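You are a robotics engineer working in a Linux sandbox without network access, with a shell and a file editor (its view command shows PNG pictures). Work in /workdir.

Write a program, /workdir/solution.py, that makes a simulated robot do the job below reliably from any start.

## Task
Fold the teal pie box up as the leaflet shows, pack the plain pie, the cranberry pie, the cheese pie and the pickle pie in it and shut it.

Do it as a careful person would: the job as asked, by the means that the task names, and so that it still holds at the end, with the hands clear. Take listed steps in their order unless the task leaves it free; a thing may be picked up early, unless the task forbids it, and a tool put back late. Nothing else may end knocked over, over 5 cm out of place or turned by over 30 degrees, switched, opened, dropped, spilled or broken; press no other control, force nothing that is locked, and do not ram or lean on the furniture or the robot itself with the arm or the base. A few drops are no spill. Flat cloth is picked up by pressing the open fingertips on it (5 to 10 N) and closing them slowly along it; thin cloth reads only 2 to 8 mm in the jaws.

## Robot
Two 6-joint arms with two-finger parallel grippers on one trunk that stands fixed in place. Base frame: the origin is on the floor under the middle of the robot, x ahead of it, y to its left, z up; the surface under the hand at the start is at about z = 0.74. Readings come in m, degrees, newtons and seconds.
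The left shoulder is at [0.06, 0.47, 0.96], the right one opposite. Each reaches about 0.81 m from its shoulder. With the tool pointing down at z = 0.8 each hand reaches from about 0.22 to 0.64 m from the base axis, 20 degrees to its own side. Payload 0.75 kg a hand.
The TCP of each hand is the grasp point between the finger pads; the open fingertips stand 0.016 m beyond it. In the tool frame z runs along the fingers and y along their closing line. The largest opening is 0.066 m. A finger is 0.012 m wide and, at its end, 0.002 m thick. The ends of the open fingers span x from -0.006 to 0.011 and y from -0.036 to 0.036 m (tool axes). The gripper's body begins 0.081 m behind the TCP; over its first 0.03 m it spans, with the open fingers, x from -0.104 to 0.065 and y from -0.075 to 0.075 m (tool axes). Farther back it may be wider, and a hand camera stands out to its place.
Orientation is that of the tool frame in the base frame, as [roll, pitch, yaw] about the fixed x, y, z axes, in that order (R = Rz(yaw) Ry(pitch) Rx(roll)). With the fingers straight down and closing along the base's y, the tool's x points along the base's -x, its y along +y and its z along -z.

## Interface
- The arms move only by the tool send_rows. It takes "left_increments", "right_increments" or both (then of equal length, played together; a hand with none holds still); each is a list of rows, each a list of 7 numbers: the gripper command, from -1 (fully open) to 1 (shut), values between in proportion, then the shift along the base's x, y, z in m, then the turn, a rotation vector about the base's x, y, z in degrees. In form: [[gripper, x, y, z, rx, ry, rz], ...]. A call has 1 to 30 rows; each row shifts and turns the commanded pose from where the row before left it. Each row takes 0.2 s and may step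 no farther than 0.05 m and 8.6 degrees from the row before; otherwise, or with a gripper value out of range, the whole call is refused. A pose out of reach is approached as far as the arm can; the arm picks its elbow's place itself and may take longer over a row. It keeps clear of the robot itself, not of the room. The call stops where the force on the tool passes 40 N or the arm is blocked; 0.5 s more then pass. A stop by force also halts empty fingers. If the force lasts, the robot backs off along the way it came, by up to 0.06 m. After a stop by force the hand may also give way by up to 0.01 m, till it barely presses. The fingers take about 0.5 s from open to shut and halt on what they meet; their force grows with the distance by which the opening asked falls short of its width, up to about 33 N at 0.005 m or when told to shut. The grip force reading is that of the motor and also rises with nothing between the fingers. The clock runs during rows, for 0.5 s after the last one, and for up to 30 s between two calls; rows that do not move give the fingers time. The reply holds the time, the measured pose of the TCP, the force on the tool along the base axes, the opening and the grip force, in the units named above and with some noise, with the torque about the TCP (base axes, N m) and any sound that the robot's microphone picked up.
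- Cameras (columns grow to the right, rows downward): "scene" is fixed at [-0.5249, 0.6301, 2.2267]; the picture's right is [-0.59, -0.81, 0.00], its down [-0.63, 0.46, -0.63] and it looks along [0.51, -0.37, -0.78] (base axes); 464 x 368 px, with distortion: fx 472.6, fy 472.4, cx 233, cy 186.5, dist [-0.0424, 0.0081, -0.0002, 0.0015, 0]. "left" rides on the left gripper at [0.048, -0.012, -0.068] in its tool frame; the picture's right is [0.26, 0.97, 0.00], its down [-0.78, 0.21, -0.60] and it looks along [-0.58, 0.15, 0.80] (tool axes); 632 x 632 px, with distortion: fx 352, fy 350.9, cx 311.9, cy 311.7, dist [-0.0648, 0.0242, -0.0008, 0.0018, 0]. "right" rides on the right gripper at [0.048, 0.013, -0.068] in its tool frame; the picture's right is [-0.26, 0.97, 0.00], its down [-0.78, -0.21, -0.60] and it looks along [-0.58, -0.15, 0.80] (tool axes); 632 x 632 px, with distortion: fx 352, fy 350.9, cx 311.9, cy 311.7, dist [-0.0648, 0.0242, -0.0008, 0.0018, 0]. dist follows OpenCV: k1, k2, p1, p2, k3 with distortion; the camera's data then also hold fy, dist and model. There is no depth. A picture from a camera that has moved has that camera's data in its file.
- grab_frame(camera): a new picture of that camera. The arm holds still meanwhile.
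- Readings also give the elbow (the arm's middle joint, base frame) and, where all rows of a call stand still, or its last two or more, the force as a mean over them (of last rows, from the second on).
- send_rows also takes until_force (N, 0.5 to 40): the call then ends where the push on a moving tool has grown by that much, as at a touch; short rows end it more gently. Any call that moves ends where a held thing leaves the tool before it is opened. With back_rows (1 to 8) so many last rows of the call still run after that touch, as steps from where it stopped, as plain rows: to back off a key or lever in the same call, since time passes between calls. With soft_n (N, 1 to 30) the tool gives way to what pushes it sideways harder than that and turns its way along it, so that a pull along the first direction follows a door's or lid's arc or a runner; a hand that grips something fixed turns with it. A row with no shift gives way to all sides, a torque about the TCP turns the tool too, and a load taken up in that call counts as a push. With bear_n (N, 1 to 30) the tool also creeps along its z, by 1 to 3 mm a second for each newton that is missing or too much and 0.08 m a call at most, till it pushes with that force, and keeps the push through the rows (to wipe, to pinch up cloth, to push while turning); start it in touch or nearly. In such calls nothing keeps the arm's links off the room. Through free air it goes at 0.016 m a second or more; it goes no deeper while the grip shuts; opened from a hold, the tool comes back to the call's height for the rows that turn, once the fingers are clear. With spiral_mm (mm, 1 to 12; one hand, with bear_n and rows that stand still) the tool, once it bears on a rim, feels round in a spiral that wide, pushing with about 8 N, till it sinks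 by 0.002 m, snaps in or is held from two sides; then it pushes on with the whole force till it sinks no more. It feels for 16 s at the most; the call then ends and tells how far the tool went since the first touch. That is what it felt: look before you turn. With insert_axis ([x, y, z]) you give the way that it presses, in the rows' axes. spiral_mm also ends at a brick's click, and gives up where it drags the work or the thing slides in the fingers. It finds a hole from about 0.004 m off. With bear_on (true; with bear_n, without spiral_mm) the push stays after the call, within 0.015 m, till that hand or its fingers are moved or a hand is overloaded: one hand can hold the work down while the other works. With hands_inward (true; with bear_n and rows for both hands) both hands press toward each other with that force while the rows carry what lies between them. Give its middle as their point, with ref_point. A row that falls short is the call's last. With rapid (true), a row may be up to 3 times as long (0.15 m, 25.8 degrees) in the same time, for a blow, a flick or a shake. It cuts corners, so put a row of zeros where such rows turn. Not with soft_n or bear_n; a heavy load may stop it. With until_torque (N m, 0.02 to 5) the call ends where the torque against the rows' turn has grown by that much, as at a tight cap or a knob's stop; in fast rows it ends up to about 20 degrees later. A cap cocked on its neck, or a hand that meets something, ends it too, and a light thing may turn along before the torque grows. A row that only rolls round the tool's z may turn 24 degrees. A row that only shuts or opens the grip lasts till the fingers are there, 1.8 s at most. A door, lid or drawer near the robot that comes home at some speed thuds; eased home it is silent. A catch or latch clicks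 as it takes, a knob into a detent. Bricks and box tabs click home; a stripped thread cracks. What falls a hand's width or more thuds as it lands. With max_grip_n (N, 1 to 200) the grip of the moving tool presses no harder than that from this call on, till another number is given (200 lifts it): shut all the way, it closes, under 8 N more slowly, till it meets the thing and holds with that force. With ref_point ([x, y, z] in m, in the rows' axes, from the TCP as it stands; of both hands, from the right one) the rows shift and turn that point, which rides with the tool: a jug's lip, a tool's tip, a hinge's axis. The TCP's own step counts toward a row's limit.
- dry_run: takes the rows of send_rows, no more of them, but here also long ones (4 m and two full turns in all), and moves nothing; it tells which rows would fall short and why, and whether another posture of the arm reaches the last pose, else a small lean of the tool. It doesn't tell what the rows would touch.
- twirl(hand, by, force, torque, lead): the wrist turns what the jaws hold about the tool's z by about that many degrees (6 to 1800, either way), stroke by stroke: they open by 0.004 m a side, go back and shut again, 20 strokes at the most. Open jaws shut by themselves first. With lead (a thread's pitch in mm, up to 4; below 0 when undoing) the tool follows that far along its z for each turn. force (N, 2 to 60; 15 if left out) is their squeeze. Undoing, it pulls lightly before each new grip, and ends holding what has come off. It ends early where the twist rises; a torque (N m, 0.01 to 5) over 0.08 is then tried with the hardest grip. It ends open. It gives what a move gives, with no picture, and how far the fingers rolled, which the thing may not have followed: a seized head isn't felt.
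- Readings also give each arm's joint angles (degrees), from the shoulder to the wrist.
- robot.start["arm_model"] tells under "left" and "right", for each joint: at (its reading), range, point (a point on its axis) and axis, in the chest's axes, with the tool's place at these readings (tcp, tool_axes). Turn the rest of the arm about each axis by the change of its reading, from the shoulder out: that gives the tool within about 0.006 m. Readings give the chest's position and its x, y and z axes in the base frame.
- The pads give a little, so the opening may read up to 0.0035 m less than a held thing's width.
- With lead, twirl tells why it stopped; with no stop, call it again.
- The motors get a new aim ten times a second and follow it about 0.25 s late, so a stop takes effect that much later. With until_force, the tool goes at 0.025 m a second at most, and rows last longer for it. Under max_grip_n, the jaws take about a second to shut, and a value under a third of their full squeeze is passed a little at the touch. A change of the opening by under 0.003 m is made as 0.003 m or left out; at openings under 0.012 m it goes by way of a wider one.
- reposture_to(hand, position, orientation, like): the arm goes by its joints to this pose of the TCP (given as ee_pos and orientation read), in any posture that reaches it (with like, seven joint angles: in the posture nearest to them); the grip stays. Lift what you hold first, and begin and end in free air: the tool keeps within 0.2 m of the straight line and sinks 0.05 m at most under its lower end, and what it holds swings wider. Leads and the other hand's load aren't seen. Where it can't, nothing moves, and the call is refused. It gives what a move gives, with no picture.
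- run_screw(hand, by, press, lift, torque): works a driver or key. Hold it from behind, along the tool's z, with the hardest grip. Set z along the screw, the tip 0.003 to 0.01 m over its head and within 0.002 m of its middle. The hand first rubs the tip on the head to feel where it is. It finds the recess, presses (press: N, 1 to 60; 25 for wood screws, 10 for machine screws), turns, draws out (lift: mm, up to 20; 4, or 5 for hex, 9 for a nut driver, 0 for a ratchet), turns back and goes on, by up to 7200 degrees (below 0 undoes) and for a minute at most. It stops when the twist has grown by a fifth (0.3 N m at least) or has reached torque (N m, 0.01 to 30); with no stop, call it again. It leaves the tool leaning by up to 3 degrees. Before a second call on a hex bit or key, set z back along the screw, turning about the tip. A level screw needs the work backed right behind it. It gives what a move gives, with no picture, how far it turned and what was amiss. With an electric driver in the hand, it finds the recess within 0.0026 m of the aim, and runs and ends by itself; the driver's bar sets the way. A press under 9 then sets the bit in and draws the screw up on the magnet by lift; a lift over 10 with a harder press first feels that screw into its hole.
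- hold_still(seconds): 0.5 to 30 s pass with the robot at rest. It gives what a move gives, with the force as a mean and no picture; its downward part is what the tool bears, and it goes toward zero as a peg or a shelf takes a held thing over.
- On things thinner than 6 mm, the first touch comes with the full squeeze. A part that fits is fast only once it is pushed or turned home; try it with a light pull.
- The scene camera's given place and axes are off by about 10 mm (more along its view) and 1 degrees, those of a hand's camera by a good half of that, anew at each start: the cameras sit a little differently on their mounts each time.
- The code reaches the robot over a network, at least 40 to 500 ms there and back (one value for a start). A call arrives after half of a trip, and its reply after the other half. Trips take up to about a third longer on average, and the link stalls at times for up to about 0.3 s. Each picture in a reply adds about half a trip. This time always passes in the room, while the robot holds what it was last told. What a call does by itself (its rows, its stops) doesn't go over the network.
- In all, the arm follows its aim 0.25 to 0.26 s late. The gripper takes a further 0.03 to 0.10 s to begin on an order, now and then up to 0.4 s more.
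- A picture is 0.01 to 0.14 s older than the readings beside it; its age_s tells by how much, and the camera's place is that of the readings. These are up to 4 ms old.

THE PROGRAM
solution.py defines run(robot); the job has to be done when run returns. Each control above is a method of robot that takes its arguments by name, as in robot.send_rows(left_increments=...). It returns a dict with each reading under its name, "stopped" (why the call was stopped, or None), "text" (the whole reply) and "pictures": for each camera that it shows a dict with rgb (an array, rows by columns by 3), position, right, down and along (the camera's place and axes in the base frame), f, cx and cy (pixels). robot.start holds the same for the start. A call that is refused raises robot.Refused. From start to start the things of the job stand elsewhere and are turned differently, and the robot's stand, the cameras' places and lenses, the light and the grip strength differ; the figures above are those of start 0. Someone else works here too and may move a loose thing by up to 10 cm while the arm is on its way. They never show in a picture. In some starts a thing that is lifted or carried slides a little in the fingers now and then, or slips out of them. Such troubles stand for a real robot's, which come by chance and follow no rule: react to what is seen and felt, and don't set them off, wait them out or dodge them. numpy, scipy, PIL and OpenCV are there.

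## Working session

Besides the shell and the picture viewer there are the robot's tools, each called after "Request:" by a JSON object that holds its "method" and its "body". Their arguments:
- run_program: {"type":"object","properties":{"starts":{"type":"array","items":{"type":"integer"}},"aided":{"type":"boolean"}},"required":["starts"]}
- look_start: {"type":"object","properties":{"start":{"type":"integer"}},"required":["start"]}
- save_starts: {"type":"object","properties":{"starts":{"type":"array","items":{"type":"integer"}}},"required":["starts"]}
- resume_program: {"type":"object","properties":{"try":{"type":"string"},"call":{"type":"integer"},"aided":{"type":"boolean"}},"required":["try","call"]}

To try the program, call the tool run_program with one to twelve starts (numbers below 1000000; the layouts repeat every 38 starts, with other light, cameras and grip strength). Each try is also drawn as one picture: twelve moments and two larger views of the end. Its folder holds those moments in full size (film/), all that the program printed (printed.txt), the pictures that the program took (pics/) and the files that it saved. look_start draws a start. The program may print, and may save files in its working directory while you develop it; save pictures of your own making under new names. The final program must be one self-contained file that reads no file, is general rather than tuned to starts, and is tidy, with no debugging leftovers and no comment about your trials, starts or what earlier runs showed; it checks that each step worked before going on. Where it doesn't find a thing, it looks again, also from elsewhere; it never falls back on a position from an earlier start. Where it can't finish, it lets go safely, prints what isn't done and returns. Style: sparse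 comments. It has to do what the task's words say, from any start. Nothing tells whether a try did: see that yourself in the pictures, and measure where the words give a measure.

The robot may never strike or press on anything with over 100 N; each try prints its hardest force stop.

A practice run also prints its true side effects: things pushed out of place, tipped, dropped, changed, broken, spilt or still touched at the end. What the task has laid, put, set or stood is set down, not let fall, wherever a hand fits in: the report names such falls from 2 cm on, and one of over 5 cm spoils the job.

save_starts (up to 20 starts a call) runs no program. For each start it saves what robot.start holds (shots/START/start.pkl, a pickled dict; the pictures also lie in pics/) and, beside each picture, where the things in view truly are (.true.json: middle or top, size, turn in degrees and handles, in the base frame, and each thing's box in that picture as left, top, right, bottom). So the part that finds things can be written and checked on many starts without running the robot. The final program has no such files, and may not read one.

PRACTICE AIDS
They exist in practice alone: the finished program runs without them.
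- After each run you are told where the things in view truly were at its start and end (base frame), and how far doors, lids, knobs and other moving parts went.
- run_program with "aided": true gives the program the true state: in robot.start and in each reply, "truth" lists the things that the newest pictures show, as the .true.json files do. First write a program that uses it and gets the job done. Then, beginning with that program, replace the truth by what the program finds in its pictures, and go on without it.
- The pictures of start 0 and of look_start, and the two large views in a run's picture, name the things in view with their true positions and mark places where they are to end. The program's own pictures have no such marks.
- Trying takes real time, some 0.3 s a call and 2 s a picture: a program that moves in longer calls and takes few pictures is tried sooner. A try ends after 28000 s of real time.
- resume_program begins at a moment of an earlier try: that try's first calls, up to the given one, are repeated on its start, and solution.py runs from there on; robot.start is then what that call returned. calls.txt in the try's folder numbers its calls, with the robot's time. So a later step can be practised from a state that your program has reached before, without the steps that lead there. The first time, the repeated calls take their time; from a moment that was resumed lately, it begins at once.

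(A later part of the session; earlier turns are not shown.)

```bash
cd /workdir && cat src/30_vision.py src/35_find.py src/50_survey.py
```

```text
# ---------------------------------------------------------------- pictures

class View:
    """An undistorted picture with the camera's pose."""

    def __init__(self, picture):
        rgb = np.ascontiguousarray(picture["rgb"][..., :3])
        self.f, self.c = vec(picture["f"], picture.get("fy", picture["f"])), vec(picture["cx"], picture["cy"])
        K = np.array([[self.f[0], 0, self.c[0]], [0, self.f[1], self.c[1]], [0, 0, 1]])
        self.rgb = cv2.undistort(rgb, K, np.asarray(picture.get("dist", np.zeros(5)), float))
        axes = np.stack([picture["right"], picture["down"], picture["along"]], 1)
        self.T = pose(np.asarray(picture["position"]) * 1000, Rotation.from_matrix(axes).as_matrix())
        smooth = cv2.GaussianBlur(self.rgb.astype(np.float32), (0, 0), 0.7)
        grey = smooth.mean(-1)
        plain = (grey > np.percentile(grey, 70)) & (np.ptp(smooth, axis=-1) < 0.25 * grey) & (grey < 250)
        if plain.sum() > 3000:
            white = np.median(smooth[plain], 0)
            smooth *= white.mean() / white
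        self.colour = smooth
        self.grey = smooth.mean(-1)
        self.chroma = (smooth[..., 1] + smooth[..., 2]) / 2 - smooth[..., 0]
        self.teal = self.chroma / (self.grey + 12)
        self.hidden = np.zeros(self.grey.shape, np.uint8)

    def hide(self, points, margin):
        """Marks what a convex thing covers."""
        points = points[(points - self.T[:3, 3]) @ self.T[:3, 2] > 8]
        if len(points) > 2:
            hull = cv2.convexHull(np.clip(self.project(points), -9000, 9000).astype(np.int32))
            cv2.fillPoly(self.hidden, [hull], 1)
            cv2.polylines(self.hidden, [hull], True, 1, 2 * margin)

    def project(self, P, T=None):
        p = apply(inv(self.T if T is None else T), P)
        return p[..., :2] / np.maximum(p[..., 2:], 1e-3) * self.f + self.c

    def rays(self, u, T=None):
        u = np.asarray(u, float)
        d = np.concatenate([(u - self.c) / self.f, np.ones_like(u[..., :1])], -1)
        return unit(d @ (self.T if T is None else T)[:3, :3].T)

    def on_plane(self, u, z):
        d = self.rays(u)
        return self.T[:3, 3] + d * ((z - self.T[2, 3]) / d[..., 2:])

    def inside(self, u, margin=3):
        return ((u > margin) & (u < vec(*self.grey.shape[::-1]) - 1 - margin)).all(-1)


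def sample(image, u):
    return map_coordinates(image, [u[..., 1], u[..., 0]], order=1, mode="nearest")


def visible_edges(view, T, frames):
    """The points at which a camera at T sees teal end: place, pixel, outward normal, panel and whether the teal stops there."""
    F = frames[EDGE_OWNER]
    P = np.einsum("nij,nj->ni", F[:, :3, :3], EDGE_POINTS) + F[:, :3, 3]
    out, up = np.einsum("nij,nj->ni", F[:, :3, :3], EDGE_NORMALS), F[:, :3, 2]
    u = view.project(P, T)
    keep = view.inside(u, 8) & ((P - T[:3, 3]) @ T[:3, 2] > 25)
    keep[keep] = sample(view.hidden, u[keep]) == 0
    P, out, up, owner, cut = (np.concatenate([a[keep], a[keep]]) for a in (P, out, up, EDGE_OWNER, EDGE_CUT))
    up[:len(up) // 2] *= -1
    P = P + up * CARD / 2
    u, sight = view.project(P, T), unit(T[:3, 3] - P)
    n = unit(view.project(P + np.cross(up, out), T) - u)[:, ::-1] * [1, -1]
    width = ((view.project(P - up * CARD, T) - u) * n).sum(1)
    front = (sight * up).sum(1) > 0.05
    rim = cut & ((sight * out).sum(1) > 0) & (np.abs(width) > np.where(front, 1.8, 3.0))
    n *= np.sign(np.where(rim, width, ((view.project(P + out, T) - u) * n).sum(1)))[:, None]
    P, u, n, owner, rim = (a[front | rim] for a in (P, u, n, owner, rim))
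    depth = np.linalg.norm(P - T[:3, 3], axis=1)
    near, far, own, within = (first_hit(frames, T[:3, 3], view.rays(u + n * k, T))[0] for k in (2.5, 7, -1, -3.5))
    clear = (near > depth + 8) & (np.isinf(near) == np.isinf(far)) & (far > depth + 8)
    keep = (own > depth - 5) & np.isfinite(own + within) & (clear | rim & (near > depth - 3))
    return P[keep], u[keep], n[keep], owner[keep], (np.isinf(near) | rim)[keep]


def find_edges(view, u, n, free, reach):
    """How many pixels along its normal each edge really lies, and how far that is to be trusted."""
    k = np.arange(-reach - 3, reach + 3.01, 0.5)
    S = u[:, None] + n[:, None] * k[None, :, None]
    chroma, teal, grey = sample(view.chroma, S), sample(view.teal, S), sample(view.grey, S)
    seen = view.inside(S, 4) & (sample(view.hidden, S) == 0)
    card_within = teal[:, 1:-11] > 0.25
    drop = (chroma[:, 4:-8] - chroma[:, 8:-4]) / (chroma[:, 1:-11].clip(0) + 12)
    outer = drop.clip(0, 0.7) * (card_within & (np.minimum(teal[:, 9:-3], teal[:, 12:]) < 0.55 * teal[:, 1:-11]))
    step = np.abs(grey[:, 7:-5] - grey[:, 5:-7]) / (grey[:, 6:-6] + 20)
    inner = 4 * step * (card_within & (teal[:, 11:-1] > 0.25))
    profile = np.where(free[:, None], chroma[:, 4:-8] - chroma[:, 8:-4], step)
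    peak = (profile >= np.roll(profile, 1, 1)) & (profile >= np.roll(profile, -1, 1))
    score = np.where(free[:, None], outer, inner) * peak * seen[:, :-12] * seen[:, 12:] / (1 + (k[6:-6] / (reach + 2)) ** 2)
    i, j = np.arange(len(u)), score.argmax(1)
    found = (score[i, j] > 0.12) & (j > 0) & (j < score.shape[1] - 1)
    j = np.clip(j, 1, score.shape[1] - 2)
    a, b, c = (profile[i, j + d] for d in (-1, 0, 1))
    offset = k[6:-6][j] + 0.5 * np.clip(0.5 * (a - c) / np.minimum(a - 2 * b + c, -1e-6), -1, 1)
    return offset, found * np.where(free, 1.0, 0.2)


def fit_carton(views, carton, camera_sd=(3.0, 1.0), place_sd=(5.0, 3.0), angle_sd=None, reaches=(24, 16, 10, 6, 4, 3, 3)):
    """Fits the carton, and each camera's pose, to the edges in the pictures. Returns the carton, the poses and details."""
    angle_sd = angle_sd or {}
    sd = np.r_[place_sd[0], place_sd[0], place_sd[1], [angle_sd.get(c, 0.05) for c in CREASES],
               np.tile(np.repeat(camera_sd, 3), len(views))]
    m = 3 + len(CREASES)
    x = np.zeros(len(sd))

    def state():
        c = carton.bent({name: carton.angles[name] + d for name, d in zip(CREASES, x[3:m])})
        c.T = pose(c.T[:3, 3] + [x[0], x[1], 0], rot(Z * x[2]) @ c.T[:3, :3])
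        return c, [pose(v.T[:3, 3] + d[:3], rot(d[3:]) @ v.T[:3, :3]) for v, d in zip(views, x[m:].reshape(-1, 6))]

    for reach in reaches:
        now, cameras = state()
        by_name = now.frames()
        frames = np.array(list(by_name.values()))
        axes = np.array([by_name[c][:3, :3] @ PANELS[c][2] for c in CREASES])
        pivots = np.array([apply(by_name[c], vec(*PANELS[c][1], 0)) for c in CREASES])
        rows = []
        for i, (view, T) in enumerate(zip(views, cameras)):
            P, u, n, owner, free = visible_edges(view, T, frames)
            offset, weight = find_edges(view, u, n, free, reach)
            p = apply(inv(T), P)
            g = n * view.f / p[:, 2:]
            g = np.c_[g, -(g * p[:, :2]).sum(1) / p[:, 2]] @ T[:3, :3].T
            J = np.zeros((len(P), len(x)))
            J[:, :2], J[:, 2] = g[:, :2], np.radians(np.cross(P - now.T[:3, 3], g)[:, 2])
            J[:, 3:m] = np.radians((np.cross(axes, P[:, None] - pivots) * g[:, None]).sum(-1)) * MOVED_BY[owner]
            J[:, m + 6 * i:m + 6 * i + 6] = -np.c_[g, np.radians(np.cross(P - T[:3, 3], g))]
            rows.append((J, offset, weight, owner, np.full(len(P), i)))
        J, offset, weight, owner, source = (np.concatenate(a) for a in zip(*rows))
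        dx, scale = np.zeros(len(x)), 0.25 * reach + 0.3
        for width in (3 * scale, 1.5 * scale, scale, scale):
            w = weight / (1 + ((offset - J @ dx) / width) ** 2) ** 2 / (2.5 * scale) ** 2
            H = J.T @ (J * w[:, None]) + np.diag(sd ** -2.0)
            dx = np.linalg.solve(H, J.T @ (w * offset) - x / sd ** 2)
        x += dx
    good = (weight > 0) & (np.abs(offset - J @ dx) < 1.5)
    cov = np.linalg.inv(H)
    now, cameras = state()
    return now, cameras, {
        "hits": int(good.sum()), "found": int((weight > 0).sum()), "sought": len(weight), "cov": cov,
        "score": float((weight * good).sum()),
        "view_hits": np.bincount(source[good], minlength=len(views)),
        "panel_hits": dict(zip(NAMES, np.bincount(owner[good], minlength=len(NAMES)))),
        "angle_sd": dict(zip(CREASES, np.sqrt(np.diag(cov))[3:m])),
    }
# ---------------------------------------------------------------- finding the fingers and the blank

TIP_X, TIP_Z, TIP_WIDTH, TIP_THICK, MAX_OPEN = 3.1, 16.0, 9.6, 2.6, 66.0
NOMINAL_MOUNT = {"left": pose((47.3, -12.7, -67.6), rot((-31.15, -23.98, 72.44))),
                 "right": pose((47.3, 12.6, -67.2), rot((-25.66, -33.37, 100.8)))}
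MOUNT_SD = vec(4.0, 4.0, 5.5, 0.4, 0.4, 0.4)


def _finger_lines():
    a, b = TIP_X - TIP_WIDTH / 2, TIP_X + TIP_WIDTH / 2
    lines = ((vec(b, 35.35, TIP_Z), vec(0.206, 0.425, -1), np.arange(2, 36, 2.0)),
             (vec(a, 32.73, TIP_Z), vec(-0.362, 0.101, -1), np.arange(2, 50, 2.0)),
             (vec(a, 32.73, TIP_Z), X, np.arange(1.5, 8.6, 0.5)))
    both = [((p + d * k) * [1, s, 1], d * [1, s, 1]) for s in (-1, 1) for p, d, ks in lines for k in ks]
    return np.array([p for p, _ in both]), np.array([d for _, d in both])


FINGER_POINTS, FINGER_WAYS = _finger_lines()


def mounted(hand, d):
    return pose(NOMINAL_MOUNT[hand][:3, 3] + d[:3], rot(d[3:]) @ NOMINAL_MOUNT[hand][:3, :3])


def fit_mount(hand, views):
    """The camera's offset on its hand from the outline of the open fingers, with its information matrix."""
    P = FINGER_POINTS
    core = np.c_[P[:, 0] * 0 + TIP_X, np.sign(P[:, 1]) * (34 + (18 - P[:, 2]) * 0.25), P[:, 2] - 2]
    darkest = np.max([v.grey for v in views], 0)
    view = views[0]

    def outline(d):
        T = mounted(hand, d)
        u = view.project(P, T)
        n = unit(view.project(P + 0.1 * FINGER_WAYS, T) - u)[:, ::-1] * [1, -1]
        return u, n * np.sign(((u - view.project(core, T)) * n).sum(1))[:, None]

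    shade, n = np.log(cv2.GaussianBlur(darkest, (0, 0), 2.5) + 10), outline(np.zeros(6))[1]
    steps = np.arange(-16, 16.1, 1.0)
    shifts = np.stack(np.meshgrid(steps, steps, steps[::2]), -1).reshape(-1, 3)
    u = view.project(P[::3] - shifts[:, None], NOMINAL_MOUNT[hand])
    contrast = np.minimum(sample(shade, u + 3 * n[::3]) - sample(shade, u - 3 * n[::3]), 0.8).mean(1)
    d = np.r_[shifts[contrast.argmax()], 0, 0, 0]
    for reach in (8, 5, 3, 3):
        u, n = outline(d)
        k = np.arange(-reach - 4, reach + 4.01, 0.5)
        g = sample(darkest, u[:, None] + n[:, None] * k[None, :, None])
        rise = (g[:, 9:-7] - g[:, 7:-9]) * (g[:, :-16] < 0.6 * g[:, 16:])
        peak = rise * (rise > 0.6 * rise.max(1, keepdims=True))
        offset = (peak * k[8:-8]).sum(1) / (peak.sum(1) + 1e-6)
        found = (rise.max(1) > 8) & view.inside(u, 10)
        J = np.stack([((outline(d + 0.01 * e)[0] - u) * n).sum(1) / 0.01 for e in np.eye(6)], 1)
        step, scale = np.zeros(6), 0.15 * reach
        for _ in range(4):
            w = found / (1 + ((offset - J @ step) / scale) ** 2) / (3 * scale) ** 2
            H = J.T @ (J * w[:, None]) + np.diag(MOUNT_SD ** -2.0)
            step = np.linalg.solve(H, J.T @ (w * offset) - d / MOUNT_SD ** 2)
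        d = d + step
    if (found & (np.abs(offset - J @ step) < 0.7)).mean() < 0.6:
        return np.zeros(6), np.diag(MOUNT_SD ** -2.0)
    return d, np.linalg.inv(np.linalg.inv(H) + np.diag(vec(0.2, 0.2, 0.4, 0.05, 0.05, 0.05) ** 2))


CELL = 5.0
GRID = np.stack(np.meshgrid(np.arange(-50, 850, CELL), np.arange(-500, 750, CELL), [TABLE + CARD], indexing="ij"), -1)[:, :, 0]


def table_map(view):
    """The table seen from above: 1 where it is teal, -1 where it is bare, 0 where the picture does not tell."""
    u = view.project(GRID)
    seen = view.inside(u) & ((GRID - view.T[:3, 3]) @ view.T[:3, 2] > 30)
    teal, grey = sample(view.teal, u), sample(view.grey, u)
    bright = grey > 0.45 * np.percentile(view.grey, 90)
    return (seen * (((teal > 0.28) & (grey > 35)) * 1.0 - ((teal < 0.15) & bright))).astype(np.float32)


def blank_guesses(evidence, yaws, count):
    """The best places of the flat blank in a table map, as (score, x, y, yaw)."""
    half, found = 76, []
    for yaw in yaws:
        shape = np.zeros((2 * half + 1,) * 2, np.uint8)
        for outline in OUTLINES:
            corners = (outline - [0, 80]) @ rot(Z * yaw)[:2, :2].T / CELL + half
            cv2.fillPoly(shape, [np.round(corners[:, ::-1] * 8).astype(np.int32)], 1, shift=3)
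        kernel = 2.0 * shape - cv2.dilate(shape, np.ones((9, 9), np.uint8))
        score = cv2.filter2D(evidence, -1, kernel.astype(np.float32), borderType=cv2.BORDER_CONSTANT)
        i = np.unravel_index(score.argmax(), score.shape)
        found.append((score[i], *(GRID[i] - rot(Z * yaw) @ vec(0, 80, 0))[:2], yaw))
    best = []
    for guess in sorted(found, reverse=True):
        if all(abs(wrap(guess[3] - other[3])) > 20 for other in best):
            best.append(guess)
    return best[:count]


WIDE_SEARCH = (44, 34, 24, 16, 10, 6, 4, 3, 3)


def sight_blank(view, yaws, count=1):
    """The camera's pose relative to the flat blank, with the details of the fit; None if the blank is not made out."""
    fits = []
    for _, x, y, yaw in blank_guesses(table_map(view), yaws, count):
        carton, (T,), info = fit_carton([view], Carton(x, y, yaw), (15.0, 4.0), (0.01, 0.01), reaches=WIDE_SEARCH)
        fits.append((info["hits"], inv(carton.T) @ T, carton, info))
    hits, relative, carton, info = max(fits, key=lambda f: f[0])
    return (relative, carton, info) if hits > 70 and hits > 0.8 * info["found"] else None
# ---------------------------------------------------------------- getting about

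PARK = vec(0, -25, 108, 0, 80, 0)


class Cell(Rig):
    """The arms and what they know of the room."""

    def __init__(self, robot):
        super().__init__(robot)
        self.random = np.random.default_rng(0)
        self.box, self.fixtures = None, [PLATFORM]

    def other(self, hand):
        return HANDS[hand == "left"]

    def clearance(self, hand, Q, opening=None, blocks=None, partner=None, table=True):
        """For each set of joint readings, the least gap to the room, the carton and the other arm."""
        arm, mate = self[hand], self[self.other(hand)]
        Q = np.atleast_2d(Q)
        P, radius = body(hand, Q + arm.error_at(Q[len(Q) // 2]), arm.grip if opening is None else opening)
        blocks = self.fixtures + panel_blocks(self.box) if blocks is None else blocks
        q = mate.aimed if partner is None else partner
        others, other_radius = body(mate.hand, q + mate.error_at(q), mate.grip)
        gap = np.minimum(gap_to_blocks(P[:, 2:], radius[2:], blocks), P[:, 2:, 2] - radius[2:] - table * TABLE).min(1)
        return np.minimum(gap, gap_between(P, radius, others[0], other_radius).min(1) - 15)

    def route(self, hand, goal, margin=25.0):
        """Stations in joint space that lead to the goal in free air."""
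        start = self[hand].aimed
        ends = self.clearance(hand, [start, goal])
        tcp = chains(hand, [start, goal])[:, 6, :3, 3]

        def free(a, b):
            Q = np.linspace(a, b, int(np.abs(b - a).max() / 1.5) + 3)
            away = np.linalg.norm(chains(hand, Q)[:, 6, None, :3, 3] - tcp, axis=-1)
            need = np.minimum(margin, (ends - 2 + 0.15 * away).min(1))
            return all((self.clearance(hand, Q[k::3]) >= need[k::3]).all() for k in range(3))

        if free(start, goal):
            return [goal]
        arm = self[hand]
        trees = [[(start, [start])], [(goal, [goal])]]
        for attempt in range(400):
            grown, rest = trees[attempt % 2], trees[1 - attempt % 2]
            q, path = grown[self.random.integers(len(grown))]
            lift = self.random.normal([0, 0, 50], [20, 20, 30] if attempt < 40 else 50)
            if attempt < 12 or self.random.random() < 0.6:
                new = arm.joints_for(pose(lift) @ arm.pose_at(q) @ pose(-Z * self.random.uniform(0, 60)), q)
            else:
                new = q + (PARK - q) * self.random.random(6) * 0.6
            if joint_margin(new) < min(1, joint_margin(q)) or not free(q, new):
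                continue
            grown.append((new, path + [new]))
            for q, tail in sorted(rest, key=lambda node: np.abs(node[0] - new).max())[:2]:
                if free(new, q):
                    path = (path + [new] + tail[::-1])[::-1 if attempt % 2 else 1]
                    stations, i = [], 0
                    while i < len(path) - 1:
                        i = next((j for j in range(len(path) - 1, i + 1, -1) if free(path[i], path[j])), i + 1)
                        stations.append(path[i])
                    return stations
        raise Trouble(f"no free way for the {hand} arm")

    def go(self, hand, goal, grip=None, margin=25.0):
        arm = self[hand]
        self.play({hand: self.swing(hand, self.route(hand, goal, margin), grip)})
        for _ in range(3):
            if np.linalg.norm(arm.lag) < 2.5:
                break
            arm.recount()
            self.play({hand: self.swing(hand, [goal])})

    def park(self, hand):
        self.go(hand, PARK)

    def viewpoints(self, hand, count):
        """Joint angles from which the hand's camera sees the blank, chosen to tell the most about the arm's errors."""
        arm, options = self[hand], []
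        outward = atan(*(self.box.T[:3, 3] - SHOULDER[hand])[1::-1])
        for _ in range(4000):
            spin = self.random.uniform(-180, 180)
            R = aim(slant(outward + self.random.normal(0, 70), self.random.uniform(0, 55)), vec(cos(spin), sin(spin), 0))
            sight = R @ unit(vec(-0.3, 0, 0.95))
            target = self.box.at(self.random.uniform(-50, 50), self.random.uniform(-90, 130), 0)
            T = pose(target - sight * self.random.uniform(190, 330) - R @ arm.mount[:3, 3], R)
            q = inverse(hand, T)
            if sight[2] < -0.6 and joint_margin(q) > 8 and abs(q[5]) < 140 and abs(q[3]) < 80 and q[4] > 20:
                options.append(q)
            if len(options) >= 150:
                break
        options = np.array(options).reshape(-1, 6)
        options = list(options[self.clearance(hand, options, partner=PARK) > 55])
        effects = []
        for q in options:
            J = np.radians(jacobian(hand, q)) / vec(1, 1, 1, 0.004, 0.004, 0.004)[:, None]
            effects.append(np.c_[J, J[:, 1:5] * gravity_torque(hand, q)])
        cov, chosen = np.diag(ARM_SD ** 2), []
        for _ in range(count):
            gains = [cov @ E.T @ np.linalg.solve(E @ cov @ E.T + np.eye(6), E @ cov) for E in effects]
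            spread = sum(E[:3].T @ E[:3] for E in effects)
            best = int(np.argmax([np.trace(G @ spread) * all(q is not p for p in chosen) for G, q in zip(gains, options)]))
            cov = cov - gains[best]
            chosen.append(options[best])
        tour = [arm.aimed]
        while chosen:
            tour.append(chosen.pop(int(np.argmin([np.abs(q - tour[-1]).max() for q in chosen]))))
        return tour[1:]

    def survey(self):
        """Finds the blank and, from pictures of it, the errors of both arms."""
        first = {name: View(picture) for name, picture in self.robot.start["pictures"].items()}
        guess = blank_guesses(sum(table_map(v) for v in first.values()), np.arange(-180, 180, 4.0), 1)[0]
        self.box = Carton(*guess[1:])
        self.fixtures = [PLATFORM, block(np.eye(4), (500, -700, 0), (900, 700, 1000))]
        sightings, mounts = [], {}
        for hand in HANDS:
            views = [first[hand]]
            for q in self.viewpoints(hand, 6):
                self.go(hand, q, margin=45)
                views.append(self.look(hand))
                seen = sight_blank(views[-1], self.box.yaw + np.arange(-12, 13, 4.0))
                if seen:
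                    relative, carton, info = seen
                    sightings.append((hand, self[hand].joints, relative, info["cov"][-6:, -6:]))
            mounts[hand] = fit_mount(hand, views)
            self.go(hand, PARK, margin=45)
        arms, self.box, misses = solve_arms(sightings, mounts, self.box)
        for hand, (errors, mount) in arms.items():
            self[hand].errors, self[hand].mount = errors, mounted(hand, mount)
        self.fixtures = [PLATFORM]
        return misses
```

```bash
cd /workdir && cat dev/devlog.py dev/off.py dev/build.py dev/lib.py dev/p.sh
```

```text
import pickle as _pk, base64 as _b64
np.set_printoptions(precision=1, suppress=True, linewidth=200)
class Logged:
    def __init__(s, robot):
        s.robot, s.start, s.Refused, s.f, s.n, s.truth, s.note = robot, robot.start, robot.Refused, open('log.pkl', 'wb'), 0, {}, None
        s.put('start', {}, robot.start)
    def put(s, name, kw, r):
        for t in r.get('truth', []) or []: s.truth[t['name'].replace('teal pie box ', '')] = dict(t, n=s.n)
        r = dict(r); r['pictures'] = {k: dict(c, rgb=cv2.imencode('.png', c['rgb'])[1].ravel()) for k, c in r.get('pictures', {}).items()}
        _pk.dump(dict(name=name, kw=kw, reply=r, n=s.n, note=s.note() if s.note else None), s.f); s.f.flush()
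    def __getattr__(s, name):
        def call(**kw):
            r = getattr(s.robot, name)(**kw); s.n += 1; s.put(name, kw, r)
            for l in r["text"].splitlines():
                if not l.startswith(("left","right","clock","chest","taken","truth")): print(s.n,"!",l[:110])
            return r
        return call
def _state(c):
    d={k:v for k,v in c.__dict__.items() if k not in ('robot','arms','box')}
    d['arms']={h:dict(c[h].__dict__) for h in HANDS}; d['box']=None if c.box is None else (c.box.T,dict(c.box.angles)); d['n']=c.robot.n; d['truth']=c.robot.truth
    return d
def ckpt(c,name):
    _pk.dump(_state(c),open(f'ck_{name}.pkl','wb')); print('CKPT',name,c.robot.n)
def begin(robot,cls=None):
    robot=Logged(robot); c=(cls or Cell)(robot)
    if RESUME:
        d=_pk.loads(_b64.b64decode(RESUME)); robot.n=d.pop('n'); robot.truth=d.pop('truth')
        for h,a in d.pop('arms').items(): c[h].__dict__.update(a)
        if 'left_ee_pos' in robot.start:
            if robot.start.get('clock',0)>0: [c[h].update(robot.start) for h in HANDS]
        T,ang=d.pop('box'); c.box=Carton(0,0,0,ang); c.box.T=T; d.pop('verbose',0); c.__dict__.update(d)
    robot.note=lambda:dict(state=_pk.dumps(_state(c)),box=None if c.box is None else (c.box.T.copy(),dict(c.box.angles)),**{h:dict(errors=c[h].errors,mount=c[h].mount,aimed=c[h].aimed,command=c[h].command) for h in HANDS})
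    return c
TNAME={'side-':'left side','side+':'right side','fear-':'left front ear','fear+':'right front ear','bear-':'left back ear','bear+':'right back ear','front':'front wall','ridge':'wall top','inner':'inner wall','back':'back wall','lid':'lid','wing-':'left lid wing','wing+':'right lid wing','flap':'lid flap'}
_LAST={}
def tangles(c):
    """only what changed"""
    t=c.robot.truth; n=c.robot.n
    b=t.get('teal pie box'); now={k:round(t[v]['now']) for k,v in TNAME.items() if v in t and t[v]['n']==n}
    if b and b['n']==n: now['box']=f"{b['centre'][0]*1000:.0f},{b['centre'][1]*1000:.0f},{b['yaw']:.0f}{'/%d'%b['tilt'] if b['tilt'] else ''}"
    out=' '.join(f'{k}={v}' for k,v in now.items() if _LAST.get(k,0)!=v); _LAST.update(now); return out
FING={}
def show(c,tag,cam=None):
    if cam: c.look(cam)
    s=' | '.join(f"{h[0]} tip {apply(inv(c.box.T),c[h].tip(FING.get(h,0)))} lag {inv(c.box.T)[:3,:3]@apply(c[h].goal-c[h].T,Z*TIP_Z)} F {inv(c.box.T)[:3,:3]@c[h].force}" for h in HANDS if np.abs(c[h].aimed-PARK).max()>1)
    print(c.robot.n,tag,s,'||',tangles(c) if cam else '')
"""offline planning test: loads a checkpoint without a robot"""
exec(open('/workdir/dev/lib.py').read())
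import base64,time
def offline(ck,start=27):
    global RESUME
    r,name=ck.split(':'); d=_g.glob(f'/workdir/runs/{r if "_" in r else "%03d_"%int(r)}*')[0]
    if name.isdigit():
        L=open(d+'/log.pkl','rb')
        while (e:=pickle.load(L))['n']!=int(name): pass
        b=e['note']['state']
    else: b=open(d+f'/ck_{name}.pkl','rb').read()
    RESUME=base64.b64encode(b).decode()
    exec(open('/workdir/dev/devlog.py').read(),globals()); exec(open('/workdir/dev/exp/util.py').read(),globals())
    class R: start=pickle.load(open(f'/workdir/shots/27/start.pkl','rb')); Refused=Exception
    os.chdir('/tmp'); return start27(R())
"""build.py [EXP [RUN:CKPT]]"""
import sys, glob, base64, pickle
parts=[open(f).read() for f in sorted(glob.glob('/workdir/src/*.py'))]
if len(sys.argv)>1:
    res=''
    if len(sys.argv)>2:
        r,name=sys.argv[2].split(':'); f=glob.glob(f'/workdir/runs/{r if "_" in r else "%03d_"%int(r)}*')[0]
        if name.isdigit():
            L=open(f+'/log.pkl','rb')
            while (e:=pickle.load(L))['n']!=int(name): pass
            b=e['note']['state']
        else: b=open(f+f'/ck_{name}.pkl','rb').read()
        res=base64.b64encode(b).decode()
        print('resume',f,'call',pickle.loads(b)['n'])
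    parts.append(f'RESUME="{res}"\n'+open('/workdir/dev/devlog.py').read()); parts.append(open('/workdir/dev/exp/util.py').read()); parts.append(open(f'/workdir/dev/exp/{sys.argv[1]}.py').read())
open('/workdir/solution.py','w').write('\n\n'.join(p.rstrip('\n')+'\n' for p in parts))
compile(open('/workdir/solution.py').read(),'solution.py','exec')
import glob as _g, pickle, json, sys, os
for _f in sorted(_g.glob('/workdir/src/*.py')): exec(compile(open(_f).read(),_f,'exec'))
np.set_printoptions(precision=2,suppress=True,linewidth=170)
def lastrun(k=-1): return sorted(_g.glob('/workdir/runs/*'),key=lambda s:int(os.path.basename(s).split('_')[0]))[k]
def rundir(n): return _g.glob(f'/workdir/runs/{int(n):03d}_*')[0]
def loadlog(d):
    out=[]
    with open(d+'/log.pkl','rb') as f:
        while True:
            try: out.append(pickle.load(f))
            except EOFError: break
    for e in out:
        for c in e['reply'].get('pictures',{}).values():
            if c['rgb'].ndim==1: c['rgb']=cv2.imdecode(c['rgb'],1)
    return out
def truth_of(s):
    T={}
    for cam in ['left','scene','right']:
        for t in json.load(open(f'/workdir/shots/{s}/pics/000_{cam}.true.json'))['things']: T[t['name']]=t
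    return T
def rd(r,h): return pose(np.array(r[h+'_ee_pos'])*1000,Rotation.from_euler('xyz',r[h+'_orientation'],degrees=True).as_matrix())
def draw(view,carton,T=None,tag=''):
    T=view.T if T is None else T
    im=view.rgb[...,::-1].copy(); P,u,n,o,free=visible_edges(view,T,np.array(list(carton.frames().values())))
    for a,f in zip(u,free): cv2.circle(im,tuple(np.round(a*8).astype(int)),8,(0,0,255) if f else (0,255,255),-1,cv2.LINE_AA,3)
    im[view.hidden>0]=im[view.hidden>0]*0.7+[50,0,0]
    cv2.putText(im,str(tag),(5,im.shape[0]-10),0,0.8,(0,255,255),2)
    return im
def montage(ims,cols,w,name='m'):
    ims=[cv2.resize(i,(w,int(w*i.shape[0]/i.shape[1])),interpolation=cv2.INTER_AREA if w<i.shape[1] else cv2.INTER_CUBIC) for i in ims]
    H=max(i.shape[0] for i in ims); ims=[np.pad(i,((0,H-i.shape[0]),(0,0),(0,0))) for i in ims]
    while len(ims)%cols: ims.append(np.zeros_like(ims[0]))
    cv2.imwrite(f'/workdir/view/{name}.png',np.vstack([np.hstack(ims[i:i+cols]) for i in range(0,len(ims),cols)]))
TP=np.load('/workdir/dev/truepose.npy')*[1000,1000,180/np.pi]
TNAME={'side-':'left side','side+':'right side','fear-':'left front ear','fear+':'right front ear','bear-':'left back ear','bear+':'right back ear','front':'front wall','ridge':'wall top','inner':'inner wall','back':'back wall','lid':'lid','wing-':'left lid wing','wing+':'right lid wing','flap':'lid flap'}
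def views_of(run,which=None):
    """(n, camera, view with the model's pose, truth dict so far, note)"""
    last,truth=None,{}
    for e in loadlog(rundir(run) if not isinstance(run,str) else run):
        r=e['reply']
        for t in r.get('truth',[]) or []: truth[t['name'].replace('teal pie box ','')]=dict(t,n=e['n'])
        if 'left_ee_pos' in r: last=r
        if e['name']=='grab_frame' and (which is None or e['n'] in which):
            h=e['kw']['camera']; v=View(r['pictures'][h])
            if h in HANDS: A=Arm(h,last); A.errors=e['note'][h]['errors']; v.T=A.T@e['note'][h]['mount']; v.arm=A
            for g in HANDS:
                A=Arm(g,last); A.errors=e['note'][g]['errors']; A.cover(v,g==h)
            yield e['n'],h,v,dict(truth),e['note']
def tang(truth): return {k:truth[n]['now'] for k,n in TNAME.items() if n in truth}
#!/bin/bash
d=$(ls -d /workdir/runs/* | sort | tail -1); [ -n "$1" ] && d=$(ls -d /workdir/runs/$(printf %03d $((10#$1)))_* | head -1)
sed -e 's/  */ /g' -e 's/\. / /g' -e 's/\.\]/]/g' -e 's/\[ /[/g' -e 's/ 741\] yaw/]/' -e 's/\.0 tilt 0//' $d/printed.txt | cut -c1-230
```

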